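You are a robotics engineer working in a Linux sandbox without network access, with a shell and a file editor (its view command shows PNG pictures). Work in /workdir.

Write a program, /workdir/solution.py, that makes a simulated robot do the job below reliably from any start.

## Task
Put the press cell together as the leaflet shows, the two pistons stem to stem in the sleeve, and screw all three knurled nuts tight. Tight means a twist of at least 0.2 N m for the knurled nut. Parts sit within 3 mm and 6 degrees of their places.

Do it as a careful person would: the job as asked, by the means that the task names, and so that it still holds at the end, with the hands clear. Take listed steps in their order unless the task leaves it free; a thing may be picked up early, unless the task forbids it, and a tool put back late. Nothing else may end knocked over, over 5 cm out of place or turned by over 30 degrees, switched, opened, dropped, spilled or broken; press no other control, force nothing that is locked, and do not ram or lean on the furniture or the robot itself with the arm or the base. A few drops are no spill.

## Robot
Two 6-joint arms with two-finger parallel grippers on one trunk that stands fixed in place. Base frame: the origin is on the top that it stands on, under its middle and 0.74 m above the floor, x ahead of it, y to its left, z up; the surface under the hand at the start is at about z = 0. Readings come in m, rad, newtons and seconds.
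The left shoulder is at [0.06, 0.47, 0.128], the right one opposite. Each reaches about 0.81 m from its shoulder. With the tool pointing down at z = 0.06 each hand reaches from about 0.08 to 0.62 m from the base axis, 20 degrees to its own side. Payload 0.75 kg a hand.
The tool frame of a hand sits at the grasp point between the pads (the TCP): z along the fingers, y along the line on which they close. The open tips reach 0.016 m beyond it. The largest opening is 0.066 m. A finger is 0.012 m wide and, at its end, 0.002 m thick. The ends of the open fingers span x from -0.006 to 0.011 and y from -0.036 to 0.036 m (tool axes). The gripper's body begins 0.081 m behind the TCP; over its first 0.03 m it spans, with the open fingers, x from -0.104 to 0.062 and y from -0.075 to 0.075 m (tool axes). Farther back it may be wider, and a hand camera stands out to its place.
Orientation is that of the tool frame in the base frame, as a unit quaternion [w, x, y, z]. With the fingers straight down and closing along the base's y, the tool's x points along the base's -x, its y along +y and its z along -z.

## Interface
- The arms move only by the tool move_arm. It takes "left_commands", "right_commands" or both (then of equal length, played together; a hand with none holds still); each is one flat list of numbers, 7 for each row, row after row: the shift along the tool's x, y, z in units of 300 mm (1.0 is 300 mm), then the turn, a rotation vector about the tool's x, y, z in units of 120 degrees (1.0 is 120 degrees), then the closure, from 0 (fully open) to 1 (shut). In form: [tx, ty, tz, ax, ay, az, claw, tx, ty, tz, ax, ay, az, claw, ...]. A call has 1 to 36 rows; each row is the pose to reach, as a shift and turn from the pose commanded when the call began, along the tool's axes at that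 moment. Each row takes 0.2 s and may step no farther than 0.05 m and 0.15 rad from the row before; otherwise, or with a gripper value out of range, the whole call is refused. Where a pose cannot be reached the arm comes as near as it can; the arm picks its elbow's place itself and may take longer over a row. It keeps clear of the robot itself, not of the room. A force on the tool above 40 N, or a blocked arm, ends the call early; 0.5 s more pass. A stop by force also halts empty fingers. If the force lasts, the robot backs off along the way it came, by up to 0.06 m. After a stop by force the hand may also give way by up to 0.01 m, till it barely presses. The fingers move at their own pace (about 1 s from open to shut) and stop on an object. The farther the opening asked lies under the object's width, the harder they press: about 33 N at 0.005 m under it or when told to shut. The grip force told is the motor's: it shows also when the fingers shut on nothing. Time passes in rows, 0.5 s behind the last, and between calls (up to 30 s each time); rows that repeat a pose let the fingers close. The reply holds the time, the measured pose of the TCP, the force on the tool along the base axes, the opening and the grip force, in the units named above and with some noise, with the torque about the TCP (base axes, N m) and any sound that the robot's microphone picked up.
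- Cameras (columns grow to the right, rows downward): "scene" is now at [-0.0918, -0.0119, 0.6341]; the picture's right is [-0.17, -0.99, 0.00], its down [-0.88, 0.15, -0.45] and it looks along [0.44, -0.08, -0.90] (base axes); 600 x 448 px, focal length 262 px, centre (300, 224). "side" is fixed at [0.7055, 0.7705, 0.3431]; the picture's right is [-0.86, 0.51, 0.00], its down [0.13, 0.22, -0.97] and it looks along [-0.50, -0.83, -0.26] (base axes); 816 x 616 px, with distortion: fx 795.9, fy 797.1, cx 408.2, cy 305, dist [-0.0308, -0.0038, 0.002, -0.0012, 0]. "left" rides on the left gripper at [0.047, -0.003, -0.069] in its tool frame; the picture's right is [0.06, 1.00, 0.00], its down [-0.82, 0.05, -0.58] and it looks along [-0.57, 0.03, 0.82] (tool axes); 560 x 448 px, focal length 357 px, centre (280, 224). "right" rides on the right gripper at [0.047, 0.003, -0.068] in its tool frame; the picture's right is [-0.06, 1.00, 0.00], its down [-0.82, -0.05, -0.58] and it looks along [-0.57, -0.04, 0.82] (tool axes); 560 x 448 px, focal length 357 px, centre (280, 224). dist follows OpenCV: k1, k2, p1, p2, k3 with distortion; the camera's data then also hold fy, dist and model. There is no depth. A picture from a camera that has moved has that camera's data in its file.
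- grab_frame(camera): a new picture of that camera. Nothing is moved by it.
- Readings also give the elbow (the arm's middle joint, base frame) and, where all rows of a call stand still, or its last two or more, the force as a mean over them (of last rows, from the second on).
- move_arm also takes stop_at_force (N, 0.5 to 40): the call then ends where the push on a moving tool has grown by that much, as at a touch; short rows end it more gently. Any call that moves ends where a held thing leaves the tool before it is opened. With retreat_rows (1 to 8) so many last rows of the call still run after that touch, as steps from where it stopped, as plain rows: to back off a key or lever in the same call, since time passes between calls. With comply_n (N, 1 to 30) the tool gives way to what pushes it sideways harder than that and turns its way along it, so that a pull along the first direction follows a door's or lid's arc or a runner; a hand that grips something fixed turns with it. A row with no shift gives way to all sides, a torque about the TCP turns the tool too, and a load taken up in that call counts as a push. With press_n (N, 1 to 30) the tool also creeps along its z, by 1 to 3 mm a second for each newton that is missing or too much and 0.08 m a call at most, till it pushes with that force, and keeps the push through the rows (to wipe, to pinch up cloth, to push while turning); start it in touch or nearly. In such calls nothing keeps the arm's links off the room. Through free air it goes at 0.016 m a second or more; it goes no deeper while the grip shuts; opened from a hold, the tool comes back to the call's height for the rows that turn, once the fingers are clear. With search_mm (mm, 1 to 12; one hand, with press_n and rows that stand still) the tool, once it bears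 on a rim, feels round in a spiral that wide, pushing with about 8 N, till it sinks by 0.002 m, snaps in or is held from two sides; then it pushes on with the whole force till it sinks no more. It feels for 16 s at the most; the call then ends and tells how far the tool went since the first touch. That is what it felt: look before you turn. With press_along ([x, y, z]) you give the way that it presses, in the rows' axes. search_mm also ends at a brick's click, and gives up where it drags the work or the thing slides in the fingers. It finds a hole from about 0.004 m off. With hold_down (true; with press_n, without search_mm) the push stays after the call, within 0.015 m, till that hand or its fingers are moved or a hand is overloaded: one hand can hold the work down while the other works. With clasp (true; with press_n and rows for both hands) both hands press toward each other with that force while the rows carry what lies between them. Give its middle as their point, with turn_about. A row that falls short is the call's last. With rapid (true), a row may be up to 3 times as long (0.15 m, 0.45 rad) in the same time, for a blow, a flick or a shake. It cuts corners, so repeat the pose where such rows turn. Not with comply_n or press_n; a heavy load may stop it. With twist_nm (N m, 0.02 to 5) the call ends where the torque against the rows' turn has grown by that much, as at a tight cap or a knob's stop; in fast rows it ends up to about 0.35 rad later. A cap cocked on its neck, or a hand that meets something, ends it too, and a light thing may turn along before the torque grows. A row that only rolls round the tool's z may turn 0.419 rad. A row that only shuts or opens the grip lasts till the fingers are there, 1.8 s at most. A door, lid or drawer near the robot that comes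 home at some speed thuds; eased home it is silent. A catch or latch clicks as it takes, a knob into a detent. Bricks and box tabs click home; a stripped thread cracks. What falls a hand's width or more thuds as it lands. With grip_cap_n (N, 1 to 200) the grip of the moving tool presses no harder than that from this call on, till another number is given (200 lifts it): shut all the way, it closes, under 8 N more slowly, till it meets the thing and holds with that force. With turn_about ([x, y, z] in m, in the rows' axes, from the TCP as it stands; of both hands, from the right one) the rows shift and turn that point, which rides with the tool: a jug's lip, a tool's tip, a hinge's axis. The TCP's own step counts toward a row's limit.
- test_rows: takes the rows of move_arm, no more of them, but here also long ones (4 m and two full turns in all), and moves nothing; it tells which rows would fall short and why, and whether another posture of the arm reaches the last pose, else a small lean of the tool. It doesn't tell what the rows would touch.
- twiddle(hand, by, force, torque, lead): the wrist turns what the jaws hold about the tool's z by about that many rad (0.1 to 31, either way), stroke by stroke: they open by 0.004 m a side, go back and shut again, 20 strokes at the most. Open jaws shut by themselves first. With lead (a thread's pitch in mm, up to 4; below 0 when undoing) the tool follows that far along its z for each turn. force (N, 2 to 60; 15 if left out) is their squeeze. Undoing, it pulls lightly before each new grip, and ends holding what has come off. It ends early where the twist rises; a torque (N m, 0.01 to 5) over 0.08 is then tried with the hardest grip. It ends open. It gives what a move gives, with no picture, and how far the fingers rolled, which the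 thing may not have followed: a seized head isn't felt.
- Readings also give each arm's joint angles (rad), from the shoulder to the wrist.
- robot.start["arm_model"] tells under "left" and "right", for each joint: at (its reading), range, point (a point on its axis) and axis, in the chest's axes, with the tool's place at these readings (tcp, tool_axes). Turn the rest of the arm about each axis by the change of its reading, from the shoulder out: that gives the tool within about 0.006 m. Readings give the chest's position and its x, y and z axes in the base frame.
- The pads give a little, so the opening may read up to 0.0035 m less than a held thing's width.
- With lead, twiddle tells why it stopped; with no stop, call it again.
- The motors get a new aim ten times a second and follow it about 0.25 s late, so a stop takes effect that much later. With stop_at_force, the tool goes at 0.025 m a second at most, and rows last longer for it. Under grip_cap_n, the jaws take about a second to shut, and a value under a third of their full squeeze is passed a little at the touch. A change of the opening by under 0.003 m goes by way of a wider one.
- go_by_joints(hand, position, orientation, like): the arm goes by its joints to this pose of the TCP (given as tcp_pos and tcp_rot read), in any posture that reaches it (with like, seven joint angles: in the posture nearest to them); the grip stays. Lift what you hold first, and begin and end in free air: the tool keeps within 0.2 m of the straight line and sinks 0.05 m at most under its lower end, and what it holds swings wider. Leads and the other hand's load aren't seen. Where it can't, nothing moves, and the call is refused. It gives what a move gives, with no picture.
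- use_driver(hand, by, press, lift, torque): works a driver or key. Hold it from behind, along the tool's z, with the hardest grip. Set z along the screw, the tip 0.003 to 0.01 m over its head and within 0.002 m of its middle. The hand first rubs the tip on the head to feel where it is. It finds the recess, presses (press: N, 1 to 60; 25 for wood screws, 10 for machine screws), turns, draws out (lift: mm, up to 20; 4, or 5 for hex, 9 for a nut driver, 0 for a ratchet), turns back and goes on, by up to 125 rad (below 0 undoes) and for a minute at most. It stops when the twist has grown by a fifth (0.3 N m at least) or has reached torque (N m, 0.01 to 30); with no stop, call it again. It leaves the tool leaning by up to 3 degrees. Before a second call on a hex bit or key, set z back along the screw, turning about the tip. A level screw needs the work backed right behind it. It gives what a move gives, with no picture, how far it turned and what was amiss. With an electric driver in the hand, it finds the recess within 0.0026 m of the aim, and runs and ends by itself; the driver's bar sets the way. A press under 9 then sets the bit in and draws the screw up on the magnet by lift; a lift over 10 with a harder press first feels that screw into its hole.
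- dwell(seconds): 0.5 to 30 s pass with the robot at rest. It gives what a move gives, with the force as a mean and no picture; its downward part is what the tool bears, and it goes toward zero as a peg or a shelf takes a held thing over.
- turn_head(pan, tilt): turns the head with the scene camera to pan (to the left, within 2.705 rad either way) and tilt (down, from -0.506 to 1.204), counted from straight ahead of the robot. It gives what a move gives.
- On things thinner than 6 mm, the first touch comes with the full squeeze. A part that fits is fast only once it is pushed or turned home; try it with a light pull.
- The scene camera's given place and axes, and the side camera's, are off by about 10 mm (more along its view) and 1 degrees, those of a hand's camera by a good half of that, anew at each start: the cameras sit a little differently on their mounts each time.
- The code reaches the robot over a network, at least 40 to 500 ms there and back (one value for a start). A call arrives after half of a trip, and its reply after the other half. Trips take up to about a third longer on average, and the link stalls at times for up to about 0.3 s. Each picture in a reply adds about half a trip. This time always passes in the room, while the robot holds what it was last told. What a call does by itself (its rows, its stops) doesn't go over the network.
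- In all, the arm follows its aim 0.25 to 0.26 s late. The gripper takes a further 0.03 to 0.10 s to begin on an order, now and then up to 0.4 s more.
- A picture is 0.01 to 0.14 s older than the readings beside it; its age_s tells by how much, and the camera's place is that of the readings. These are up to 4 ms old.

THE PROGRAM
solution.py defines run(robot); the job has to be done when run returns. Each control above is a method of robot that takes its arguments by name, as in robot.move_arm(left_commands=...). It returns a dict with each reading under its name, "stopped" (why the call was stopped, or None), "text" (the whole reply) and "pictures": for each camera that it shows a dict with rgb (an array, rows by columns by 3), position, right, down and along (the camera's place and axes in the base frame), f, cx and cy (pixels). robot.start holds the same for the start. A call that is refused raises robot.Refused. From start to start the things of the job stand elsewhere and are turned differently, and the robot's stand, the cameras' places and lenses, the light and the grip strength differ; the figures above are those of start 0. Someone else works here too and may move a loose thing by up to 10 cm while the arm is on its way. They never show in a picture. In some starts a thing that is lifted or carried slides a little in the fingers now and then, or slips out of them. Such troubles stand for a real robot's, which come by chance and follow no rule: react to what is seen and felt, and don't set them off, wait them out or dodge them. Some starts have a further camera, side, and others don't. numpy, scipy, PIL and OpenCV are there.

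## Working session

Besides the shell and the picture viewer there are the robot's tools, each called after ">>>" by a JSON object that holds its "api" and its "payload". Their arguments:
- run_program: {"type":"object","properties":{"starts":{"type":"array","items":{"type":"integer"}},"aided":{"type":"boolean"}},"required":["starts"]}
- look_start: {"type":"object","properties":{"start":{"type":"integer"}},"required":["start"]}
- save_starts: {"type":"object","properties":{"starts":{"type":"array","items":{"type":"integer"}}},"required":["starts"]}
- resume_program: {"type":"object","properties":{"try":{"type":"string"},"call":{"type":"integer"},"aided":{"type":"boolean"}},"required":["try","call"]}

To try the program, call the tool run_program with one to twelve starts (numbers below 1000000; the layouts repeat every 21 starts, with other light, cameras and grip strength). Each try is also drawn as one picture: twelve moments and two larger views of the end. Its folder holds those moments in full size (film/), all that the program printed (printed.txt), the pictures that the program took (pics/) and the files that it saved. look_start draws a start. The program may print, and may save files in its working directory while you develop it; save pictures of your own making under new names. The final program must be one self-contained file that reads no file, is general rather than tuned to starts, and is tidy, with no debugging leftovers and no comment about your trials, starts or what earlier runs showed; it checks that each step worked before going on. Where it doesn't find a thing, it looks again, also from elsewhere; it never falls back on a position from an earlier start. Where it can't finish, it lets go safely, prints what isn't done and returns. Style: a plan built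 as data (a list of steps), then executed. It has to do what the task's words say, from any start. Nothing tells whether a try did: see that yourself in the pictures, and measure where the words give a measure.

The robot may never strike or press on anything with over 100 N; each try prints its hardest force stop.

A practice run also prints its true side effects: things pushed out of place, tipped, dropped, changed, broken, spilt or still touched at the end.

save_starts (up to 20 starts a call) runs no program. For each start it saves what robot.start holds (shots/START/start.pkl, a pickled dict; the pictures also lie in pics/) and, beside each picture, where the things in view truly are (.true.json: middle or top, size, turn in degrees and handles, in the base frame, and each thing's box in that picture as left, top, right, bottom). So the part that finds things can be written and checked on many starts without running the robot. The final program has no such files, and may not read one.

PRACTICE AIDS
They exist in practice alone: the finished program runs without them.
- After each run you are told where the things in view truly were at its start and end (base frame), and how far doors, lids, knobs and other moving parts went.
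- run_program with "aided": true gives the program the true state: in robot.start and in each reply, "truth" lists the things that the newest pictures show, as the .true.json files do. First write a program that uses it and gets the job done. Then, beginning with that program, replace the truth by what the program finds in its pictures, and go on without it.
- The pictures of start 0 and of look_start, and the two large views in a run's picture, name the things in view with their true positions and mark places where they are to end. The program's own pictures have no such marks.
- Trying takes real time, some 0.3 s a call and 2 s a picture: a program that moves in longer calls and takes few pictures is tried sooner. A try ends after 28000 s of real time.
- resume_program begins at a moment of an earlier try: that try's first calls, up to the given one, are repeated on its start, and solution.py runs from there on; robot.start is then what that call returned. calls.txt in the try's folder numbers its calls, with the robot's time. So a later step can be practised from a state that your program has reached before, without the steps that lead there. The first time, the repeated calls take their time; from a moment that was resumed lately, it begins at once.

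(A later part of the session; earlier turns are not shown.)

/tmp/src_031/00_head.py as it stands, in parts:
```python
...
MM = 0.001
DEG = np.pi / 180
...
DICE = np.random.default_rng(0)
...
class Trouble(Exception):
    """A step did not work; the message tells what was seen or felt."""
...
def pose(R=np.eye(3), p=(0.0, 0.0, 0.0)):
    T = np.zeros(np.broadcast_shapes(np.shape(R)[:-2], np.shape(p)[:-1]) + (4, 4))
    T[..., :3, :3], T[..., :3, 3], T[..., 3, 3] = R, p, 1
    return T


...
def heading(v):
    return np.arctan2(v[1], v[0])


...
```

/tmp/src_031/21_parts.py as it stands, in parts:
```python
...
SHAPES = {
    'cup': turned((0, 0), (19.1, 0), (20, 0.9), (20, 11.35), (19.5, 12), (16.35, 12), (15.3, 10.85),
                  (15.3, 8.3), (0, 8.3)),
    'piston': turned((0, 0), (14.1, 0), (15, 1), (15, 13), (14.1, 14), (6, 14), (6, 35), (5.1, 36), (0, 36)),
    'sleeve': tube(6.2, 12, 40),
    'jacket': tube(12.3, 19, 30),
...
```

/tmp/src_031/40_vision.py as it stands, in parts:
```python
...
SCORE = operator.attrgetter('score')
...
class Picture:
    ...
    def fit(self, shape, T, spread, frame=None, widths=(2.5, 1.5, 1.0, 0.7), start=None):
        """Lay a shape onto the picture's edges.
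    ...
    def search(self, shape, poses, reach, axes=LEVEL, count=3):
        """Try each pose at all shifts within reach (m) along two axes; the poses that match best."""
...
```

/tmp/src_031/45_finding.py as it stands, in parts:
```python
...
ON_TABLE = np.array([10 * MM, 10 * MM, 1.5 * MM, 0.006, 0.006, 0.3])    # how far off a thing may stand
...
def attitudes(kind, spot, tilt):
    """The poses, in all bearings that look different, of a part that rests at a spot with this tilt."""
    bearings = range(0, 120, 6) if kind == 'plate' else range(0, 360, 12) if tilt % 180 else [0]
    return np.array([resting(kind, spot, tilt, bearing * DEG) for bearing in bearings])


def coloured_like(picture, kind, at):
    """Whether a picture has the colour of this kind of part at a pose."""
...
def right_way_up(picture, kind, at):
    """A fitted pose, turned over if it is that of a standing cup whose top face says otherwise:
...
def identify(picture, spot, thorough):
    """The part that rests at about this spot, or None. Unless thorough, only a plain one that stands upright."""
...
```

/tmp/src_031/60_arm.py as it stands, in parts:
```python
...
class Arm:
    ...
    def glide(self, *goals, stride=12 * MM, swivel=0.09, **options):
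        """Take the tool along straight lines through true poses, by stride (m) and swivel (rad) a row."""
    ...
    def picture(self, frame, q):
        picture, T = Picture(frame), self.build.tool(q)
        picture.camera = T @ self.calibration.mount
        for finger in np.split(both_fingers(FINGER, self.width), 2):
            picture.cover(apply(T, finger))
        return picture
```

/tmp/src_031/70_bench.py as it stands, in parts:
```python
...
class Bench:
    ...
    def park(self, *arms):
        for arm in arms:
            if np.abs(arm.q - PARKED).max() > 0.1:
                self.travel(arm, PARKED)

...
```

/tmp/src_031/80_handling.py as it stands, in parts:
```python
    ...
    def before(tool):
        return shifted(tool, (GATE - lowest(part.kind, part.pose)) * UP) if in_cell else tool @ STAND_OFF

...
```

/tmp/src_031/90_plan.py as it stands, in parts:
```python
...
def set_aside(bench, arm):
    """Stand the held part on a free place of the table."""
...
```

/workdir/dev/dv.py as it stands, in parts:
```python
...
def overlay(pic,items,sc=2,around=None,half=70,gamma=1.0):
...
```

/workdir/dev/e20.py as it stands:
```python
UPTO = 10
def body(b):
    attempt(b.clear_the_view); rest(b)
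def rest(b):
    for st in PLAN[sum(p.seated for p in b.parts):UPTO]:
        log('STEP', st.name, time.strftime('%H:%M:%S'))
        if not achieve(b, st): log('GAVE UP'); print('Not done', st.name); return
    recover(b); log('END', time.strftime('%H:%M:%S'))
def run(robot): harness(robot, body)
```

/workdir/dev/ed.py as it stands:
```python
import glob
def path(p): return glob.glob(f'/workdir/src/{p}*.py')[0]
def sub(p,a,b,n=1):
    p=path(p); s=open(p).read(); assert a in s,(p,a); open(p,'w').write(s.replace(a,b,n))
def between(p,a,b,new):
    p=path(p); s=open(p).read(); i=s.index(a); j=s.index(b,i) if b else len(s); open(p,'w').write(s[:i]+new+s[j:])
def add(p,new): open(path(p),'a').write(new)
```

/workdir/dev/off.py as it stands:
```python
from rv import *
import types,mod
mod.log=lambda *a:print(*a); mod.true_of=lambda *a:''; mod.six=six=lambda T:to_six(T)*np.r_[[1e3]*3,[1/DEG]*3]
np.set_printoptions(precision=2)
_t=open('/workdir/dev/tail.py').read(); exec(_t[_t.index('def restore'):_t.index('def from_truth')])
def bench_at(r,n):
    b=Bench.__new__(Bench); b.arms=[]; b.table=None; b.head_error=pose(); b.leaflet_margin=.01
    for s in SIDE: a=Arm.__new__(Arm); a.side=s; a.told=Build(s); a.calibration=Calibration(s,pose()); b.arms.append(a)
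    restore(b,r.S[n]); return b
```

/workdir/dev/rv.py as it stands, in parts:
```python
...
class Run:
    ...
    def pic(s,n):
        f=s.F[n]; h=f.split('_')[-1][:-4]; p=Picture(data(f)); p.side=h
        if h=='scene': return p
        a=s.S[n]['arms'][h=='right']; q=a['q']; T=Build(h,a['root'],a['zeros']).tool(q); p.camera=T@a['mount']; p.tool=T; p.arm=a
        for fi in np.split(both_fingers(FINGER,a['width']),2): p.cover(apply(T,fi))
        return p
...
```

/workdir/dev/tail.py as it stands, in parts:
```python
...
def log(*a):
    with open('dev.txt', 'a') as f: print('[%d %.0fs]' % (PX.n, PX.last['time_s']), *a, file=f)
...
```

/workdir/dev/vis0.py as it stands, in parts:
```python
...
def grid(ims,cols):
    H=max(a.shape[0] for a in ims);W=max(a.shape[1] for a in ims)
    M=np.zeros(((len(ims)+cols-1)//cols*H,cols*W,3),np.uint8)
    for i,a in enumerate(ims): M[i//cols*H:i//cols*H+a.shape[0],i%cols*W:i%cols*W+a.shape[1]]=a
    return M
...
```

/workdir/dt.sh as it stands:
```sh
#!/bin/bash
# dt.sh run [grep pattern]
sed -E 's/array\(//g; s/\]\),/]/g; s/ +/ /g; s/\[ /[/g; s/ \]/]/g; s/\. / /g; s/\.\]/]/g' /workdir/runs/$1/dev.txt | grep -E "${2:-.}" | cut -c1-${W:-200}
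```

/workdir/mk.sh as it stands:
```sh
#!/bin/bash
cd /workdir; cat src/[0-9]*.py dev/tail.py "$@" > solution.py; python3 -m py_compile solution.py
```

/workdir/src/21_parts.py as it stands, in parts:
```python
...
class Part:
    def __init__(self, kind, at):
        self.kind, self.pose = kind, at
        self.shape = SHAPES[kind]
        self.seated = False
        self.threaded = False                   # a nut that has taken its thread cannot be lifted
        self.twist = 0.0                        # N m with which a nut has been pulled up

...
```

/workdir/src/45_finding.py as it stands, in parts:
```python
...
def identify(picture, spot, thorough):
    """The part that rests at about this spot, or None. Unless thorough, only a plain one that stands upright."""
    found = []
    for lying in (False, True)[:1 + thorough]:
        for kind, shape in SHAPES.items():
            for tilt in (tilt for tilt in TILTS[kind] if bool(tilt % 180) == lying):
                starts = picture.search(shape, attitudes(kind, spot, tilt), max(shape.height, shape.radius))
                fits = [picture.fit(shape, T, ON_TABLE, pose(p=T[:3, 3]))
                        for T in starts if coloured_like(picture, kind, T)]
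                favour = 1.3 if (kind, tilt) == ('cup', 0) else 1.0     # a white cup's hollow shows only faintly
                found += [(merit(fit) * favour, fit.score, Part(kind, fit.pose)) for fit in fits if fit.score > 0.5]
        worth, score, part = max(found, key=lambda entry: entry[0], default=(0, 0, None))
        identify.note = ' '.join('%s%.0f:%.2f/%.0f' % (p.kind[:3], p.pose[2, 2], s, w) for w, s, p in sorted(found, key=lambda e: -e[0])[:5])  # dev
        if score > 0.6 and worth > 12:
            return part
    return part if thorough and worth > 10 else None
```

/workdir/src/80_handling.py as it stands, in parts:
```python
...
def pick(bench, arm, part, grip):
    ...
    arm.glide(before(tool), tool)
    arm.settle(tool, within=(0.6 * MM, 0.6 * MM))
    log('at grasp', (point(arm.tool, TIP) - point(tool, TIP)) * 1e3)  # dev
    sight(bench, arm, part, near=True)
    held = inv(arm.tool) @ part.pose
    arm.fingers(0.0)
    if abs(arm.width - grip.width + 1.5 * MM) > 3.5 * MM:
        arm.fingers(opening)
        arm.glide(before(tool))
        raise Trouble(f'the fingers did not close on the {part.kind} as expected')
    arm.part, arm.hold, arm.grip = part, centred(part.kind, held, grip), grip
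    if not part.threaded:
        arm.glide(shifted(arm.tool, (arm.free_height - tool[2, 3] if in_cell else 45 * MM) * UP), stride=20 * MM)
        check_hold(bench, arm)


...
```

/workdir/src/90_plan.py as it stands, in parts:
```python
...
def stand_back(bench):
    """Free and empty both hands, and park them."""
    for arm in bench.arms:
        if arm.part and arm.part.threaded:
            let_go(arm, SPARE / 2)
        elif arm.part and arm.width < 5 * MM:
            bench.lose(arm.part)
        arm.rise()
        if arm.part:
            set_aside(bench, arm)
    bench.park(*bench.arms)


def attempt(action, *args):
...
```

>>> {"api": "run_program", "payload": {"starts": [42,43,44,46,47,50,51,52,53,55,56,61], "aided": true}}

```text
start 42: the program ran to its end; ended at 1224 s after 596 calls; force stops 0; side effects: none; picture: runs/031_start42/film.png
truly, at the start (base frame, m): press cell base middle [0.256, -0.127, 0.062], turned 60.0 degrees; insulating cup middle [0.11, 0.005, 0.006], turned 88.0 degrees; cell piston middle [0.042, -0.23, 0.018], turned 99.0 degrees; pellet sleeve middle [-0.005, -0.292, 0.02], turned -13.0 degrees; steel jacket middle [0.304, -0.26, 0.015], turned -162.0 degrees; cell piston middle [0.385, 0.025, 0.018], turned 40.0 degrees; insulating cup middle [0.284, 0.0, 0.006], turned 117.0 degrees; three-armed top plate middle [0.147, 0.224, 0.006], turned -88.0 degrees; knurled nut middle [0.325, 0.15, 0.009], turned 78.0 degrees; knurled nut middle [0.04, 0.075, 0.009], turned 115.0 degrees; knurled nut middle [0.22, 0.363, 0.009], turned -88.0 degrees
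truly, at the end (base frame, m): press cell base middle [0.254, -0.129, 0.062], turned 59.0 degrees; insulating cup middle [0.254, -0.128, 0.02], turned -38.0 degrees; cell piston middle [0.254, -0.128, 0.04], turned 33.0 degrees; pellet sleeve middle [0.254, -0.128, 0.056], turned -94.0 degrees; steel jacket middle [0.254, -0.128, 0.051], turned -91.0 degrees; cell piston middle [0.255, -0.128, 0.076], turned -88.0 degrees; insulating cup middle [0.255, -0.128, 0.096], turned 104.0 degrees; three-armed top plate middle [0.253, -0.14, 0.108], turned 179.0 degrees; knurled nut middle [0.253, -0.173, 0.123], turned -171.0 degrees; knurled nut middle [0.292, -0.108, 0.123], turned -104.0 degrees; knurled nut middle [0.216, -0.106, 0.123], turned 23.0 degrees

start 43: the program ran to its end; ended at 1093 s after 514 calls; force stops 0; side effects: none; picture: runs/031_start43/film.png
truly, at the start (base frame, m): press cell base middle [0.066, -0.228, 0.062], turned 172.0 degrees; insulating cup middle [-0.043, -0.096, 0.006], turned 26.0 degrees; cell piston middle [0.196, -0.031, 0.018], turned 10.0 degrees; pellet sleeve middle [0.058, 0.131, 0.02], turned -142.0 degrees; steel jacket middle [0.181, 0.119, 0.015], turned -87.0 degrees; cell piston middle [0.134, -0.133, 0.018], turned -109.0 degrees; insulating cup middle [0.297, -0.062, 0.006], turned -81.0 degrees; three-armed top plate middle [0.38, -0.138, 0.006], turned -154.0 degrees; knurled nut middle [0.486, -0.059, 0.009], turned 136.0 degrees; knurled nut middle [0.215, -0.163, 0.009], turned 165.0 degrees; knurled nut middle [0.364, -0.361, 0.009], turned 13.0 degrees; leaflet middle [0.384, 0.194, 0.133], turned -39.0 degrees
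truly, at the end (base frame, m): press cell base middle [0.065, -0.23, 0.062], turned 168.0 degrees; insulating cup middle [0.066, -0.23, 0.02], turned -156.0 degrees; cell piston middle [0.066, -0.229, 0.076], turned 107.0 degrees; pellet sleeve middle [0.066, -0.229, 0.056], turned 48.0 degrees; steel jacket middle [0.065, -0.229, 0.051], turned 141.0 degrees; cell piston middle [0.066, -0.229, 0.04], turned -45.0 degrees; insulating cup middle [0.066, -0.229, 0.096], turned 1.0 degrees; three-armed top plate middle [0.075, -0.227, 0.108], turned -72.0 degrees; knurled nut middle [0.107, -0.217, 0.123], turned -51.0 degrees; knurled nut middle [0.056, -0.273, 0.123], turned -23.0 degrees; knurled nut middle [0.033, -0.2, 0.123], turned -128.0 degrees; leaflet middle [0.384, 0.194, 0.133], turned -39.0 degrees

start 44: the program ran to its end; ended at 1127 s after 549 calls; force stops 0; side effects: none; picture: runs/031_start44/film.png
truly, at the start (base frame, m): press cell base middle [0.162, -0.064, 0.062], turned 117.0 degrees; insulating cup middle [0.402, 0.13, 0.006], turned 133.0 degrees; cell piston middle [0.341, 0.305, 0.018], turned 127.0 degrees; pellet sleeve middle [0.451, 0.026, 0.02], turned 15.0 degrees; steel jacket middle [0.219, 0.166, 0.015], turned -112.0 degrees; cell piston middle [0.391, -0.413, 0.018], turned 152.0 degrees; insulating cup middle [0.236, -0.251, 0.006], turned -127.0 degrees; three-armed top plate middle [0.349, -0.544, 0.006], turned 176.0 degrees; knurled nut middle [0.343, -0.149, 0.009], turned 118.0 degrees; knurled nut middle [0.199, -0.412, 0.009], turned 124.0 degrees; knurled nut middle [0.41, -0.309, 0.009], turned 46.0 degrees; leaflet middle [0.606, -0.158, 0.133], turned -86.0 degrees
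truly, at the end (base frame, m): press cell base middle [0.16, -0.069, 0.062], turned 113.0 degrees; insulating cup middle [0.16, -0.069, 0.02], turned 153.0 degrees; cell piston middle [0.16, -0.069, 0.076], turned 172.0 degrees; pellet sleeve middle [0.16, -0.069, 0.056], turned -26.0 degrees; steel jacket middle [0.16, -0.069, 0.051], turned 31.0 degrees; cell piston middle [0.16, -0.069, 0.04], turned -137.0 degrees; insulating cup middle [0.16, -0.069, 0.096], turned -88.0 degrees; three-armed top plate middle [0.168, -0.075, 0.108], turned -127.0 degrees; knurled nut middle [0.12, -0.087, 0.123], turned -66.0 degrees; knurled nut middle [0.195, -0.095, 0.123], turned -91.0 degrees; knurled nut middle [0.165, -0.025, 0.123], turned -124.0 degrees

start 46: the program ran to its end; ended at 1040 s after 534 calls; force stops 0; side effects: none; picture: runs/031_start46/film.png
truly, at the start (base frame, m): press cell base middle [0.331, -0.095, 0.062], turned -22.0 degrees; insulating cup middle [0.165, -0.075, 0.006], turned 17.0 degrees; cell piston middle [0.118, -0.004, 0.018], turned -44.0 degrees; pellet sleeve middle [0.055, -0.184, 0.02], turned -7.0 degrees; steel jacket middle [0.204, 0.036, 0.015], turned -115.0 degrees; cell piston middle [0.583, -0.452, 0.018], turned -118.0 degrees; insulating cup middle [0.368, -0.297, 0.006], turned -45.0 degrees; three-armed top plate middle [0.243, -0.365, 0.006], turned -97.0 degrees; knurled nut middle [0.344, -0.235, 0.009], turned 57.0 degrees; knurled nut middle [0.435, -0.456, 0.009], turned -22.0 degrees; knurled nut middle [0.422, -0.32, 0.009], turned 84.0 degrees; leaflet middle [0.496, 0.072, 0.133], turned -50.0 degrees
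truly, at the end (base frame, m): press cell base middle [0.33, -0.098, 0.062], turned -23.0 degrees; insulating cup middle [0.33, -0.098, 0.02], turned 65.0 degrees; cell piston middle [0.33, -0.097, 0.04], turned -67.0 degrees; pellet sleeve middle [0.33, -0.097, 0.056], turned -23.0 degrees; steel jacket middle [0.33, -0.098, 0.051], turned 179.0 degrees; cell piston middle [0.33, -0.097, 0.076], turned -177.0 degrees; insulating cup middle [0.33, -0.097, 0.096], turned -9.0 degrees; three-armed top plate middle [0.336, -0.106, 0.108], turned -143.0 degrees; knurled nut middle [0.286, -0.103, 0.123], turned -139.0 degrees; knurled nut middle [0.347, -0.057, 0.123], turned 171.0 degrees; knurled nut middle [0.356, -0.133, 0.123], turned -111.0 degrees
  the right arm was stopped in row 6 (right hand): the held thing left the tool; the commanded pose is now the measured one

start 47: the program ran to its end; ended at 1165 s after 572 calls; force stops 0; side effects: none; picture: runs/031_start47/film.png
truly, at the start (base frame, m): press cell base middle [0.078, -0.113, 0.062], turned -110.0 degrees; insulating cup middle [0.202, -0.184, 0.006], turned 34.0 degrees; cell piston middle [0.212, -0.08, 0.018], turned -91.0 degrees; pellet sleeve middle [0.112, 0.1, 0.02], turned 145.0 degrees; steel jacket middle [0.245, 0.23, 0.015], turned 25.0 degrees; cell piston middle [0.56, -0.339, 0.018], turned -46.0 degrees; insulating cup middle [0.334, -0.25, 0.006], turned -44.0 degrees; three-armed top plate middle [0.407, -0.184, 0.006], turned 55.0 degrees; knurled nut middle [0.273, -0.425, 0.009], turned -114.0 degrees; knurled nut middle [0.447, -0.349, 0.009], turned 21.0 degrees; knurled nut middle [0.354, -0.436, 0.009], turned -129.0 degrees; leaflet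 middle [0.481, 0.05, 0.133], turned -55.0 degrees
truly, at the end (base frame, m): press cell base middle [0.075, -0.117, 0.062], turned -115.0 degrees; insulating cup middle [0.075, -0.117, 0.02], turned 132.0 degrees; cell piston middle [0.075, -0.117, 0.04], turned -61.0 degrees; pellet sleeve middle [0.075, -0.116, 0.056], turned -60.0 degrees; steel jacket middle [0.075, -0.116, 0.051], turned -124.0 degrees; cell piston middle [0.075, -0.116, 0.076], turned 10.0 degrees; insulating cup middle [0.075, -0.116, 0.096], turned 7.0 degrees; three-armed top plate middle [0.074, -0.106, 0.108], turned 5.0 degrees; knurled nut middle [0.071, -0.073, 0.123], turned -28.0 degrees; knurled nut middle [0.039, -0.142, 0.123], turned -115.0 degrees; knurled nut middle [0.115, -0.135, 0.123], turned 75.0 degrees
  the nut is not where it was seen last

start 50: the program ran to its end; ended at 1303 s after 657 calls; force stops 0; side effects: none; picture: runs/031_start50/film.png
truly, at the start (base frame, m): press cell base middle [0.46, 0.25, 0.062], turned -76.0 degrees; insulating cup middle [0.489, -0.03, 0.006], turned -103.0 degrees; cell piston middle [0.223, 0.181, 0.018], turned -35.0 degrees; pellet sleeve middle [0.24, 0.014, 0.02], turned 117.0 degrees; steel jacket middle [0.179, -0.076, 0.015], turned 87.0 degrees; cell piston middle [0.516, -0.243, 0.018], turned -6.0 degrees; insulating cup middle [0.374, -0.243, 0.006], turned -55.0 degrees; three-armed top plate middle [0.5, -0.543, 0.006], turned -150.0 degrees; knurled nut middle [0.253, -0.241, 0.009], turned 99.0 degrees; knurled nut middle [0.507, -0.296, 0.009], turned 66.0 degrees; knurled nut middle [0.11, -0.27, 0.009], turned 105.0 degrees; leaflet middle [0.724, -0.104, 0.133], turned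 -89.0 degrees
truly, at the end (base frame, m): press cell base middle [0.456, 0.25, 0.062], turned -77.0 degrees; insulating cup middle [0.457, 0.251, 0.02], turned -29.0 degrees; cell piston middle [0.457, 0.251, 0.04], turned 35.0 degrees; pellet sleeve middle [0.457, 0.251, 0.056], turned -96.0 degrees; steel jacket middle [0.457, 0.251, 0.051], turned -60.0 degrees; cell piston middle [0.457, 0.251, 0.076], turned 0.0 degrees; insulating cup middle [0.457, 0.251, 0.096], turned 1.0 degrees; three-armed top plate middle [0.45, 0.258, 0.108], turned 43.0 degrees; knurled nut middle [0.443, 0.208, 0.123], turned -65.0 degrees; knurled nut middle [0.499, 0.26, 0.123], turned -56.0 degrees; knurled nut middle [0.426, 0.283, 0.123], turned -71.0 degrees
  the plate is not where it was seen last

start 51: the program ran to its end; ended at 1104 s after 517 calls; force stops 0; side effects: none; picture: runs/031_start51/film.png
truly, at the start (base frame, m): press cell base middle [0.137, -0.114, 0.062], turned 50.0 degrees; insulating cup middle [-0.022, 0.228, 0.006], turned -16.0 degrees; cell piston middle [0.284, -0.034, 0.018], turned -154.0 degrees; pellet sleeve middle [0.097, 0.269, 0.02], turned 131.0 degrees; steel jacket middle [0.147, 0.029, 0.015], turned -62.0 degrees; cell piston middle [0.49, -0.213, 0.018], turned -129.0 degrees; insulating cup middle [0.201, -0.219, 0.006], turned -73.0 degrees; three-armed top plate middle [0.375, -0.35, 0.006], turned -125.0 degrees; knurled nut middle [0.419, -0.174, 0.009], turned 90.0 degrees; knurled nut middle [0.303, -0.157, 0.009], turned 108.0 degrees; knurled nut middle [0.47, -0.151, 0.009], turned 8.0 degrees; leaflet middle [0.44, 0.123, 0.133], turned -42.0 degrees
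truly, at the end (base frame, m): press cell base middle [0.136, -0.117, 0.062], turned 51.0 degrees; insulating cup middle [0.136, -0.116, 0.02], turned 35.0 degrees; cell piston middle [0.135, -0.116, 0.04], turned -124.0 degrees; pellet sleeve middle [0.135, -0.116, 0.056], turned 172.0 degrees; steel jacket middle [0.135, -0.116, 0.051], turned -52.0 degrees; cell piston middle [0.135, -0.116, 0.076], turned -14.0 degrees; insulating cup middle [0.135, -0.116, 0.096], turned -115.0 degrees; three-armed top plate middle [0.145, -0.112, 0.108], turned -69.0 degrees; knurled nut middle [0.129, -0.16, 0.123], turned -82.0 degrees; knurled nut middle [0.102, -0.089, 0.123], turned -71.0 degrees; knurled nut middle [0.177, -0.101, 0.123], turned -172.0 degrees; leaflet middle [0.44, 0.123, 0.133], turned -42.0 degrees
  the jacket is not where it was seen last

start 52: the program ran to its end; ended at 1070 s after 545 calls; force stops 0; side effects: none; picture: runs/031_start52/film.png
truly, at the start (base frame, m): press cell base middle [0.175, -0.191, 0.062], turned -49.0 degrees; insulating cup middle [0.219, -0.064, 0.006], turned -45.0 degrees; cell piston middle [0.102, 0.004, 0.018], turned 101.0 degrees; pellet sleeve middle [0.308, 0.021, 0.02], turned -127.0 degrees; steel jacket middle [0.004, 0.111, 0.015], turned -154.0 degrees; cell piston middle [0.161, 0.061, 0.018], turned 42.0 degrees; insulating cup middle [0.35, -0.223, 0.006], turned -55.0 degrees; three-armed top plate middle [0.27, -0.357, 0.006], turned 81.0 degrees; knurled nut middle [0.595, -0.106, 0.009], turned 49.0 degrees; knurled nut middle [0.421, -0.09, 0.009], turned -34.0 degrees; knurled nut middle [0.38, -0.148, 0.009], turned -177.0 degrees; leaflet middle [0.41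, 0.172, 0.133], turned -43.0 degrees
truly, at the end (base frame, m): press cell base middle [0.174, -0.195, 0.062], turned -49.0 degrees; insulating cup middle [0.174, -0.195, 0.02], turned 126.0 degrees; cell piston middle [0.174, -0.195, 0.04], turned 58.0 degrees; pellet sleeve middle [0.174, -0.195, 0.056], turned 88.0 degrees; steel jacket middle [0.174, -0.195, 0.051], turned 5.0 degrees; cell piston middle [0.174, -0.195, 0.076], turned -80.0 degrees; insulating cup middle [0.174, -0.195, 0.096], turned -52.0 degrees; three-armed top plate middle [0.176, -0.205, 0.108], turned -169.0 degrees; knurled nut middle [0.207, -0.167, 0.123], turned 53.0 degrees; knurled nut middle [0.182, -0.239, 0.123], turned 125.0 degrees; knurled nut middle [0.132, -0.181, 0.123], turned -6.0 degrees; leaflet middle [0.41, 0.172, 0.133], turned -43.0 degrees

start 53: the program ran to its end; ended at 1099 s after 538 calls; force stops 0; side effects: none; picture: runs/031_start53/film.png
truly, at the start (base frame, m): press cell base middle [0.262, 0.129, 0.062], turned 174.0 degrees; insulating cup middle [0.199, -0.077, 0.006], turned -11.0 degrees; cell piston middle [0.147, -0.328, 0.018], turned -145.0 degrees; pellet sleeve middle [0.09, -0.042, 0.02], turned 55.0 degrees; steel jacket middle [0.031, -0.226, 0.015], turned 63.0 degrees; cell piston middle [0.0, 0.25, 0.018], turned -81.0 degrees; insulating cup middle [0.155, 0.19, 0.006], turned 93.0 degrees; three-armed top plate middle [-0.056, 0.167, 0.006], turned -179.0 degrees; knurled nut middle [0.089, 0.193, 0.009], turned 144.0 degrees; knurled nut middle [0.09, 0.092, 0.009], turned 50.0 degrees; knurled nut middle [0.174, 0.26, 0.009], turned -77.0 degrees
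truly, at the end (base frame, m): press cell base middle [0.258, 0.133, 0.062], turned 172.0 degrees; insulating cup middle [0.258, 0.133, 0.02], turned 25.0 degrees; cell piston middle [0.257, 0.133, 0.076], turned 100.0 degrees; pellet sleeve middle [0.258, 0.133, 0.056], turned 74.0 degrees; steel jacket middle [0.257, 0.133, 0.051], turned 36.0 degrees; cell piston middle [0.258, 0.133, 0.04], turned -66.0 degrees; insulating cup middle [0.258, 0.133, 0.096], turned 123.0 degrees; three-armed top plate middle [0.267, 0.137, 0.108], turned -68.0 degrees; knurled nut middle [0.223, 0.16, 0.123], turned -46.0 degrees; knurled nut middle [0.252, 0.09, 0.123], turned -137.0 degrees; knurled nut middle [0.299, 0.15, 0.123], turned 110.0 degrees

start 55: the program ran to its end; ended at 1385 s after 754 calls; force stops 0; side effects: none; picture: runs/031_start55/film.png
truly, at the start (base frame, m): press cell base middle [0.199, -0.026, 0.062], turned -172.0 degrees; insulating cup middle [0.02, 0.138, 0.006], turned 63.0 degrees; cell piston middle [0.07, -0.161, 0.018], turned -175.0 degrees; pellet sleeve middle [0.237, -0.156, 0.02], turned -37.0 degrees; steel jacket middle [0.131, 0.138, 0.015], turned 128.0 degrees; cell piston middle [0.284, -0.295, 0.018], turned 151.0 degrees; insulating cup middle [0.397, -0.204, 0.006], turned -75.0 degrees; three-armed top plate middle [0.139, -0.281, 0.006], turned -106.0 degrees; knurled nut middle [0.377, -0.429, 0.009], turned -140.0 degrees; knurled nut middle [0.588, -0.308, 0.009], turned 155.0 degrees; knurled nut middle [0.329, -0.153, 0.009], turned 47.0 degrees
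truly, at the end (base frame, m): press cell base middle [0.195, -0.024, 0.062], turned -172.0 degrees; insulating cup middle [0.194, -0.024, 0.02], turned 28.0 degrees; cell piston middle [0.195, -0.025, 0.076], turned 57.0 degrees; pellet sleeve middle [0.195, -0.024, 0.056], turned -27.0 degrees; steel jacket middle [0.195, -0.025, 0.051], turned 25.0 degrees; cell piston middle [0.195, -0.024, 0.04], turned 154.0 degrees; insulating cup middle [0.195, -0.025, 0.096], turned -95.0 degrees; three-armed top plate middle [0.203, -0.018, 0.108], turned -52.0 degrees; knurled nut middle [0.229, 0.003, 0.123], turned -15.0 degrees; knurled nut middle [0.201, -0.068, 0.123], turned -2.0 degrees; knurled nut middle [0.154, -0.008, 0.123], turned -134.0 degrees
  the cup is not where it was seen last
  the right arm was stopped in row 6 (right hand): the held thing left the tool; the commanded pose is now the measured one
  the fingers did not close on the nut as expected
  the fingers did not close on the nut as expected
  the nut is not where it was seen last

start 56: the program ran to its end; ended at 1116 s after 570 calls; force stops 0; side effects: none; picture: runs/031_start56/film.png
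truly, at the start (base frame, m): press cell base middle [0.321, 0.066, 0.062], turned 162.0 degrees; insulating cup middle [0.47, 0.113, 0.006], turned -106.0 degrees; cell piston middle [0.573, -0.063, 0.018], turned -159.0 degrees; pellet sleeve middle [0.214, 0.044, 0.02], turned 118.0 degrees; steel jacket middle [0.473, 0.024, 0.015], turned 146.0 degrees; cell piston middle [0.396, -0.352, 0.018], turned 125.0 degrees; insulating cup middle [0.4, -0.221, 0.006], turned -119.0 degrees; three-armed top plate middle [0.383, -0.07, 0.006], turned 4.0 degrees; knurled nut middle [0.209, -0.09, 0.009], turned 57.0 degrees; knurled nut middle [0.464, -0.252, 0.009], turned -48.0 degrees; knurled nut middle [0.479, -0.371, 0.009], turned 24.0 degrees; leaflet middle [0.714, -0.023, 0.133], turned -88.0 degrees
truly, at the end (base frame, m): press cell base middle [0.32, 0.064, 0.062], turned 153.0 degrees; insulating cup middle [0.32, 0.063, 0.02], turned -156.0 degrees; cell piston middle [0.319, 0.064, 0.076], turned 22.0 degrees; pellet sleeve middle [0.32, 0.064, 0.056], turned 168.0 degrees; steel jacket middle [0.32, 0.064, 0.051], turned 25.0 degrees; cell piston middle [0.32, 0.063, 0.04], turned 169.0 degrees; insulating cup middle [0.319, 0.064, 0.096], turned -91.0 degrees; three-armed top plate middle [0.314, 0.072, 0.108], turned 33.0 degrees; knurled nut middle [0.296, 0.101, 0.123], turned -157.0 degrees; knurled nut middle [0.3, 0.025, 0.123], turned 79.0 degrees; knurled nut middle [0.364, 0.066, 0.123], turned -99.0 degrees

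start 61: the program ran to its end; ended at 1226 s after 605 calls; force stops 0; side effects: none; picture: runs/031_start61/film.png
truly, at the start (base frame, m): press cell base middle [0.269, 0.055, 0.062], turned 137.0 degrees; insulating cup middle [0.137, -0.136, 0.006], turned 49.0 degrees; cell piston middle [0.131, 0.14, 0.018], turned 91.0 degrees; pellet sleeve middle [-0.023, 0.23, 0.02], turned -138.0 degrees; steel jacket middle [0.1, 0.212, 0.015], turned 34.0 degrees; cell piston middle [0.22, -0.416, 0.018], turned 164.0 degrees; insulating cup middle [0.298, -0.193, 0.006], turned -28.0 degrees; three-armed top plate middle [0.491, -0.149, 0.006], turned 54.0 degrees; knurled nut middle [0.377, -0.273, 0.009], turned 173.0 degrees; knurled nut middle [0.209, -0.16, 0.009], turned -98.0 degrees; knurled nut middle [0.353, -0.103, 0.009], turned -53.0 degrees; leaflet middle [0.437, 0.163, 0.133], turned -42.0 degrees
truly, at the end (base frame, m): press cell base middle [0.267, 0.057, 0.062], turned 135.0 degrees; insulating cup middle [0.267, 0.057, 0.02], turned 9.0 degrees; cell piston middle [0.267, 0.057, 0.04], turned 36.0 degrees; pellet sleeve middle [0.267, 0.057, 0.056], turned -162.0 degrees; steel jacket middle [0.268, 0.057, 0.051], turned -13.0 degrees; cell piston middle [0.268, 0.057, 0.076], turned 78.0 degrees; insulating cup middle [0.268, 0.057, 0.096], turned 150.0 degrees; three-armed top plate middle [0.264, 0.067, 0.108], turned 15.0 degrees; knurled nut middle [0.255, 0.1, 0.123], turned 19.0 degrees; knurled nut middle [0.236, 0.026, 0.123], turned 67.0 degrees; knurled nut middle [0.309, 0.046, 0.123], turned -67.0 degrees; leaflet middle [0.437, 0.163, 0.133], turned -42.0 degrees
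  the nut is not where it was seen last
```

```bash
cd /workdir && cat > endchk.py <<'E'
import json,glob,sys,numpy as np
for d in sorted(glob.glob(f'/workdir/runs/{sys.argv[1]}_*')):
    L=[json.loads(l) for l in open(d+'/log.jsonl')]
    T=[l['truth'] for l in L if l.get('truth')][-1]
    print(d[-8:],' '.join('%s%d/%d'%(t['name'].split()[-1][:3],t['centre'][2]*1e3+.5,t['tilt']) for t in sorted(T,key=lambda t:t['centre'][2]) if t['name']!='leaflet'),[l.split()[-1] for l in open(d+'/dev.txt') if 'TIGHT' in l])
E
python3 endchk.py 031; grep -c FLIPPED runs/031_*/dev.txt | grep -v ':0'; grep -h hollow runs/031_*/dev.txt | awk '{print $4}' | sort -n | awk '$1>0.015 && $1<0.16' | tr '\n' ' '; echo; W=170 ./dt.sh 031_start55 . | grep -B9 -A3 "did not close" | head -50
```

```text
_start42 cup20/0 pis40/0 jac51/0 sle56/0 bas62/0 pis76/180 cup96/180 pla108/0 nut123/0 nut123/0 nut123/0 ['0.29', '0.25', '0.27']
_start43 cup20/0 pis40/0 jac51/0 sle56/0 bas62/0 pis76/180 cup96/180 pla108/0 nut123/0 nut123/0 nut123/0 ['0.26', '0.28', '0.28']
_start44 cup20/0 pis40/0 jac51/0 sle56/0 bas62/0 pis76/180 cup96/180 pla108/0 nut123/0 nut123/0 nut123/0 ['0.28', '0.36', '0.31']
_start46 cup20/0 pis40/0 jac51/0 sle56/0 bas62/0 pis76/180 cup96/180 pla108/0 nut123/0 nut123/0 nut123/0 ['0.29', '0.31', '0.33']
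_start47 cup20/0 pis40/0 jac51/0 sle56/0 bas62/0 pis76/180 cup96/180 pla108/0 nut123/0 nut123/0 nut123/0 ['0.24', '0.28', '0.24']
_start50 cup20/0 pis40/0 jac51/0 sle56/0 bas62/0 pis76/180 cup96/180 pla108/0 nut123/0 nut123/0 nut123/0 ['0.33', '0.25', '0.28']
_start51 cup20/0 pis40/0 jac51/0 sle56/0 bas62/0 pis76/180 cup96/180 pla108/0 nut123/0 nut123/0 nut123/0 ['0.26', '0.28', '0.32']
_start52 cup20/0 pis40/0 jac51/0 sle56/0 bas62/0 pis76/180 cup96/180 pla108/0 nut123/0 nut123/0 nut123/0 ['0.29', '0.27', '0.25']
_start53 cup20/0 pis40/0 jac51/0 sle56/0 bas62/0 pis76/180 cup96/180 pla108/0 nut123/0 nut123/0 nut123/0 ['0.29', '0.29', '0.31']
_start55 cup20/0 pis40/0 jac51/0 sle56/0 bas62/0 pis76/180 cup96/180 pla108/0 nut123/0 nut123/0 nut123/0 ['0.23', '0.30', '0.23']
_start56 cup20/0 pis40/0 jac51/0 sle56/0 bas62/0 pis76/180 cup96/180 pla108/0 nut123/0 nut123/0 nut123/0 ['0.33', '0.26', '0.29']
_start61 cup20/0 pis40/0 jac51/0 sle56/0 bas62/0 pis76/180 cup96/180 pla108/0 nut123/0 nut123/0 nut123/0 ['0.24', '0.27', '0.25']
0.020 
[293 589s] TROUBLE the right arm was stopped in row 6 (right hand): the held thing left the tool; the commanded pose is now the measured one ['carry_out', 'pick', 'glide'
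[298 596s] cell in overview 0.82 [0 0.4 0 -0 -0 -0.3]
[300 598s] inspect [382.5 -447.5 8]
[302 601s] found nut [378.5 -448.7 9] tilt 0 nut1:0.55/14 ([378., -447., 13] 90, -180.0)
[302 601s] leg nut [378.5 -448.7 9] right grip 0 0 cost 6.4 19.5 0.0 None
[304 609s] sight nut 0.52 62 [-1.7 6.4 -0.2] [376.7 -442.3 8.9] ([378., -447., 13] 90, -180.0)
[306 612s] sight nut 0.48 66 [-0.1 -0.2 -0.4] [376.7 -442.5 8.5] ([378., -447., 13] 90, -180.0)
[308 616s] at grasp [-0.6 -0.5 -0.3]
[309 616s] sight nut 0.41 97 [-1.5 0.1 -0.4] [375.2 -442.3 8.1] ([378., -447., 13] 90, -180.0)
[312 621s] TROUBLE the fingers did not close on the nut as expected ['carry_out', 'pick']
[315 626s] cell in overview 0.82 [0 0.4 0 -0 -0 -0.3]
[315 626s] leg nut [331.5 -151.1 8.8] right grip 0 0 cost 18.5 19.5 0.0 None
[317 632s] sight nut 0.84 60 [0 0 -0.2] [331.6 -151.1 8.6] ([329., -153., 9] 0, 47.0)
--
[404 801s] TIGHT 0.23
[406 803s] base 0.67 942 [-0.1 0.1 -0.2 0 0 -0.3] [196.5 -23.6 -0.3] ([194., -24., 62] 0, -172.0)
[406 803s] seated? nut 0.74 52 free 0.72 [-0.3 -0 0.1 -0.7 0.5 0] ([154., -8., 123] 0, -134.0) ([194., -24., 62] 0, -172.0)
[406 803s] STEP nut 2 screwed tight 06:14:48
[406 803s] leg nut [376.7 -442.5 8.5] right grip 0 0 cost 2.6 19.5 0.0 None
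[408 811s] sight nut 0.55 52 [3.1 2.5 -0.2] [379.8 -440 8.3] ([381., -445., 13] 90, 178.0)
[410 814s] sight nut 0.41 67 [-1.3 0.8 0.1] [378.4 -439.2 8.4] ([381., -445., 13] 90, 178.0)
[414 821s] at grasp [0.2 -0.1 0.6]
[415 821s] sight nut 0.37 95 [1.6 0.7 -0.5] [381.4 -439.3 7.8] ([381., -445., 13] 90, 178.0)
[418 826s] TROUBLE the fingers did not close on the nut as expected ['carry_out', 'pick']
[421 830s] cell in overview 0.80 [0.2 0.6 0 0 -0 -1]
[421 830s] leg nut [379.8 -440 8.3] right grip 0 0 cost 6.6 19.5 0.0 None
[423 836s] sight nut 0.63 57 [-1.4 2.4 0.1] [378.3 -437.5 8.4] ([380., -442., 12] 90, -176.0)
```

```bash
cd /workdir && W=170 ./dt.sh 031_start55 . | grep -A22 "^\[423 " | head -30; cd dev; cat > n55.py <<'E'
from off import *
r=Run('031_start55'); ims=[]
for n in (302,304,306,309,408,410,415,423):
    p=r.pic(n); ims.append(overlay(p,[],sc=2,around=(.379,-.443,.012),half=80,gamma=.8))
cv2.imwrite('/workdir/v/a.png',grid(ims,4))
E
python3 n55.py
```

```text
[423 836s] sight nut 0.63 57 [-1.4 2.4 0.1] [378.3 -437.5 8.4] ([380., -442., 12] 90, -176.0)
[425 838s] sight nut 0.45 67 [-0.4 0.1 0.1] [377.9 -437.4 8.5] ([380., -442., 12] 90, -176.0)
[427 842s] at grasp [0.3 0.5 -0.1]
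[428 842s] sight nut 0.36 98 [-1.1 0.1 1] [377.3 -437.4 9.4] ([380., -442., 12] 90, -176.0)
[428 842s] TROUBLE the nut is not where it was seen last ['carry_out', 'pick', 'sight']
[432 849s] cell in overview 0.81 [0.2 0.5 0 -0 -0 -1.1]
[434 851s] inspect [385 -442.5 8]
[436 855s] found nut [384 -439.6 13.4] tilt 90 nut0:0.71/20 nut0:0.54/18 nut1:0.52/12 nut1:0.51/11 ([380., -442., 12] 90, -176.0)
[436 855s] leg nut [592.9 -304.3 8.8] right grip 0 0 cost 18.7 19.5 0.0 None
[438 861s] sight nut 0.84 57 [-0.4 -0.2 -0.2] [592.4 -304.5 8.7] ([588., -308., 9] 0, 155.0)
[440 863s] sight nut 0.79 66 [0.1 0.1 -0.2] [592.5 -304.3 8.5] ([588., -308., 9] 0, 155.0)
[444 870s] at grasp [-0.4 -0.2 0.1]
[445 870s] sight nut 0.58 98 [-0.2 0.2 0.6] [592.3 -304.2 9.1] ([588., -308., 9] 0, 155.0)
[448 874s] hold nut 0.67 48 [-0.3 0 0.3 0.2 0.1 -0] loose 0.69 [-0.4 0.1 0.6 -0.1 -0.4 -0] w 24.4
[448 874s] at [593.6 -304.2 55.2] tilt 0.7 ([590., -307., 55] 0, 155.0)
[450 879s] hold nut 0.69 48 [0.1 0.1 0.2 -0.1 -0.1 -0] loose 0.70 [0.1 0.1 0.3 -0.2 -0.5 -0] w 24.4
[450 879s] at [203.1 -67.6 148.9] tilt 0.2 ([201., -69., 150] 1, -144.0)
[450 879s] base 0.70 617 [-0.1 0.2 0.3 -0 -0 -0.4] [196.4 -23.4 0.1] ([194., -24., 62] 0, -172.0)
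[453 885s] hold nut 0.68 48 [0.1 -0 -0.1 -0.2 0.1 0] loose 0.70 [0.1 0 -0.2 -0.5 0.4 -0] w 24.4
[453 885s] at [201.9 -67.5 136.9] tilt 0.7 ([200., -68., 138] 1, 16.0)
[453 885s] base 0.61 559 [-0.1 0.1 0.3 0 0 -0.1] [196.3 -23.2 0.4] ([194., -24., 62] 0, -172.0)
[455 890s] settled [0.1 -0.3 12]
[456 892s] pushed 4 [-0.5 -1.1 6.2] [0.3, 2.4, 4.8]
```

View /workdir/v/a.png

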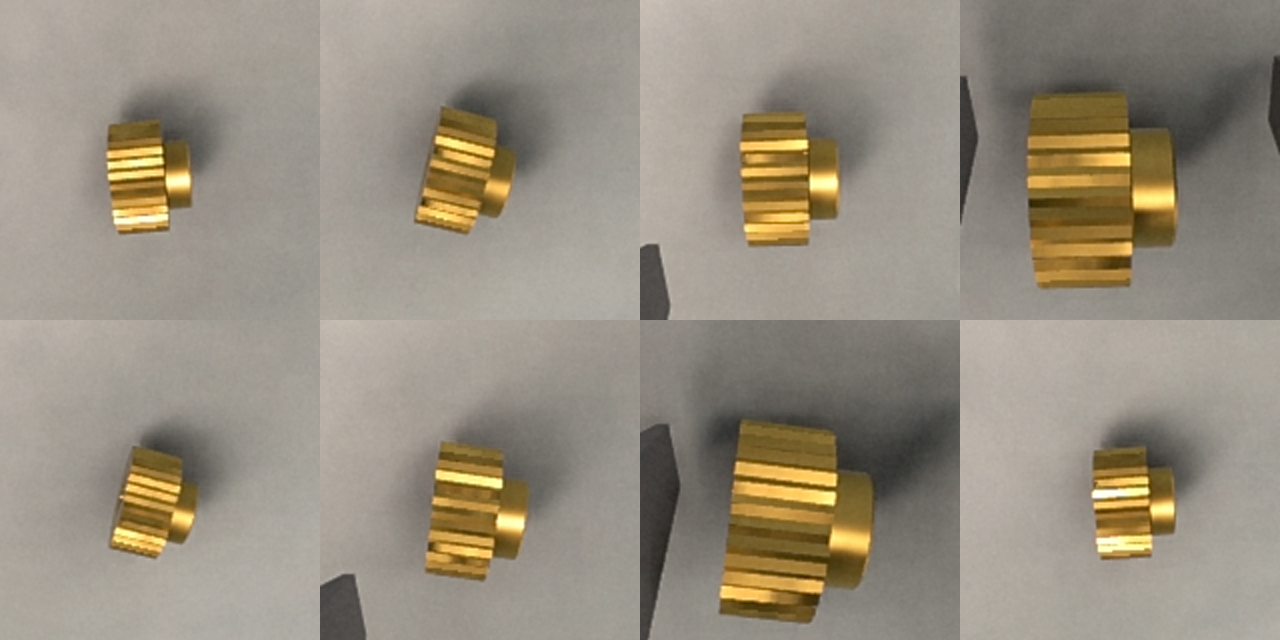

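```bash
cd /workdir/dev; cat > n55.py <<'E'
from off import *
import time
r=Run('031_start55'); ims=[]
sh=SHAPES['nut']
for n in (302,304,408,423,436):
    p=r.pic(n); spot=np.array([.3825,-.4475,.008])
    for cnt in (3,12):
        t=time.time(); starts=p.search(sh,attitudes('nut',spot,90),.018,count=cnt)
        F=[p.fit(sh,T,ON_TABLE,pose(p=T[:3,3])) for T in starts]
        print(n,cnt,[(int(heading(T[:3,2])/DEG),int(coloured_like(p,'nut',T)),round(f.score,2),f.points) for T,f in zip(starts,F)],'%.2f'%(time.time()-t))
        ims.append(overlay(p,[(sh,max(F,key=SCORE).pose,(0,0,255))],sc=3,around=(.379,-.443,.012),half=48,gamma=.8))
cv2.imwrite('/workdir/v/a.png',grid(ims[::2]+ims[1::2],5))
E
python3 n55.py | sed 's/np.float64//g'
```

```text
302 3 [(168, 1, (0.45), 67), (180, 1, (0.49), 66), (0, 1, (0.47), 81)] 0.16
302 12 [(168, 1, (0.45), 67), (180, 1, (0.49), 66), (0, 1, (0.47), 81), (12, 1, (0.46), 81), (156, 1, (0.35), 67), (144, 1, (0.41), 68), (-84, 1, (0.71), 66), (180, 1, (0.38), 67), (-167, 1, (0.44), 67), (-96, 1, (0.71), 66), (168, 1, (0.48), 67), (180, 1, (0.41), 67)] 0.20
304 3 [(0, 1, (0.54), 85), (-84, 1, (0.68), 74), (180, 1, (0.47), 68)] 0.17
304 12 [(0, 1, (0.54), 85), (-84, 1, (0.68), 74), (180, 1, (0.47), 68), (-96, 1, (0.65), 75), (12, 1, (0.55), 85), (-96, 1, (0.53), 74), (156, 1, (0.34), 72), (168, 1, (0.42), 72), (-167, 1, (0.46), 69), (180, 1, (0.46), 69), (-167, 1, (0.39), 69), (180, 1, (0.48), 71)] 0.21
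408 3 [(-96, 1, (0.68), 65), (180, 1, (0.49), 63), (-96, 1, (0.59), 66)] 0.15
408 12 [(-96, 1, (0.68), 65), (180, 1, (0.49), 63), (-96, 1, (0.59), 66), (0, 1, (0.5), 76), (180, 1, (0.45), 59), (180, 1, (0.47), 65), (180, 1, (0.43), 61), (168, 1, (0.43), 65), (12, 1, (0.47), 74), (-167, 1, (0.48), 59), (-84, 1, (0.51), 68), (-167, 1, (0.41), 62)] 0.19
423 3 [(-84, 1, (0.76), 53), (180, 1, (0.47), 63), (156, 1, (0.43), 65)] 0.16
423 12 [(-84, 1, (0.76), 53), (180, 1, (0.47), 63), (156, 1, (0.43), 65), (180, 1, (0.54), 64), (168, 1, (0.46), 65), (-167, 1, (0.48), 63), (180, 1, (0.46), 65), (168, 1, (0.55), 64), (-167, 1, (0.5), 63), (168, 1, (0.46), 63), (144, 1, (0.41), 69), (12, 1, (0.47), 80)] 0.21
436 3 [(-84, 1, (0.71), 49), (12, 1, (0.53), 76), (180, 1, (0.44), 64)] 0.16
436 12 [(-84, 1, (0.71), 49), (12, 1, (0.53), 76), (180, 1, (0.44), 64), (180, 1, (0.51), 62), (168, 1, (0.44), 64), (-167, 1, (0.49), 62), (-167, 1, (0.45), 64), (156, 1, (0.44), 65), (168, 1, (0.46), 64), (-167, 1, (0.5), 61), (0, 1, (0.45), 76), (168, 1, (0.41), 65)] 0.20
```

View /workdir/v/a.png

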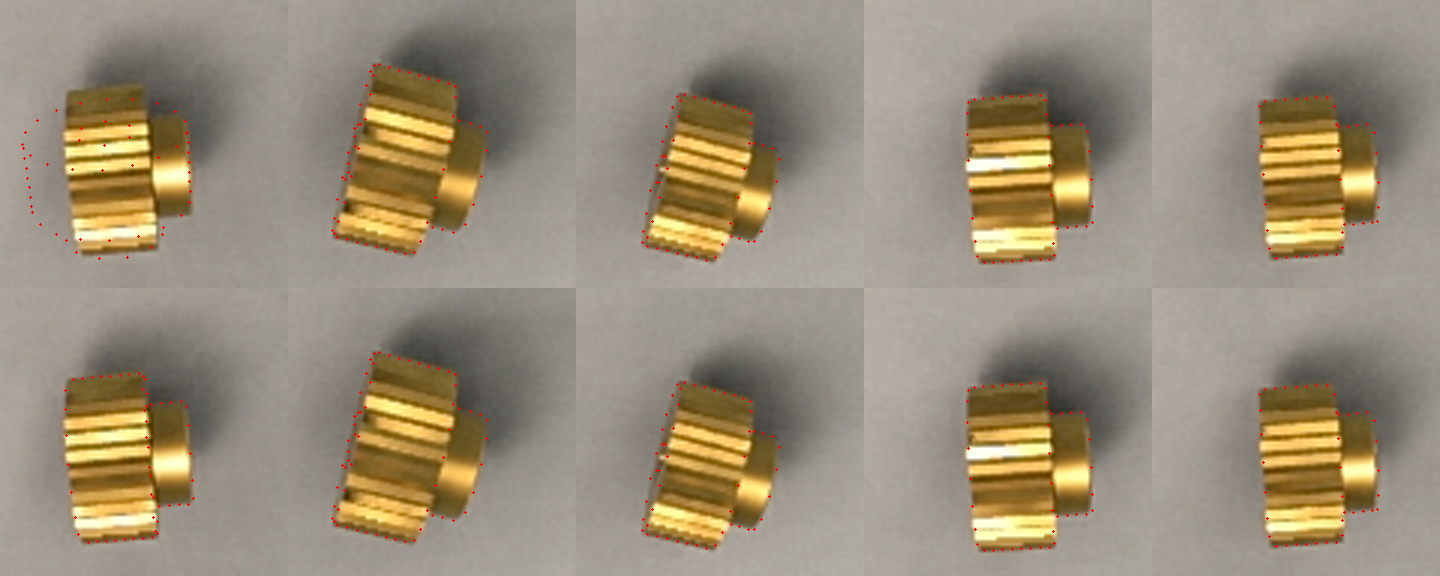

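```bash
cd /workdir/dev && python3 - <<'E'
from ed import *
sub('45','''                starts = picture.search(shape, attitudes(kind, spot, tilt), max(shape.height, shape.radius))
''','''                starts = picture.search(shape, attitudes(kind, spot, tilt), max(shape.height, shape.radius),
                                        count=16 if lying else 3)
''')
sub('45','''        if score > 0.6 and worth > 12:''','''        if score > (0.7 if thorough else 0.6) and worth > 12:''')
sub('80','''        arm.glide(before(tool))
        raise Trouble(f'the fingers did not''','''        arm.glide(before(tool))
        part.doubtful = not in_cell
        raise Trouble(f'the fingers did not''')
sub('21','''        self.seated = False
''','''        self.seated = False
        self.doubtful = False                   # it did not behave as it was seen, and has to be made out anew
''')
sub('90','''        if arm.part:
            set_aside(bench, arm)
    bench.park(*bench.arms)
''','''        if arm.part:
            arm.part.doubtful = True
            set_aside(bench, arm)
    bench.park(*bench.arms)
''')
E
cat > idall.py <<'E'
from off import *
import re,sys,time
bad=0;N=0;tt=0
for d in sorted(glob.glob('/workdir/runs/027_*')+glob.glob('/workdir/runs/03[01]_*'))[int(sys.argv[1])::2]:
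    name=os.path.basename(d); r=Run(name)
    for line in open(d+'/dev.txt'):
        m=re.match(r'\[(\d+) \d+s\] found (\w+) \[(.*?)\] tilt (\d+) \w+-?\d:(\S+)/.*\), (\d+), ',line)
        if not m or float(m[5])>.72: continue
        n=int(m[1]); spot=np.array(m[3].split(),float)*MM; spot[2]=.008; spot[:2]+=DICE.normal(0,.003,2); p=r.pic(n)
        t=time.time(); part=identify(p,spot,True); tt+=time.time()-t; N+=1
        if part: mod.log=lambda*a:0; part.pose=right_way_up(p,part.kind,part.pose)
        tilt=part and np.arccos(part.pose[2,2])/DEG
        if not part or part.kind!=m[2] or abs(tilt-int(m[6]))>10 and not (m[2] in('sleeve','jacket') and abs(180-tilt-int(m[6]))<10): bad+=1; print(name,n,m[2],m[6],'->',part and part.kind,tilt,identify.note)
print(N,bad,tt/N)
E
cd .. && ./mk.sh dev/e20.py && cd dev && (timeout 560 python3 idall.py 0 > /tmp/i0 & timeout 560 python3 idall.py 1 > /tmp/i1; wait; cat /tmp/i0 /tmp/i1)
```

```text
35 0 1.6685421534946987
51 0 1.4656321675169701
```

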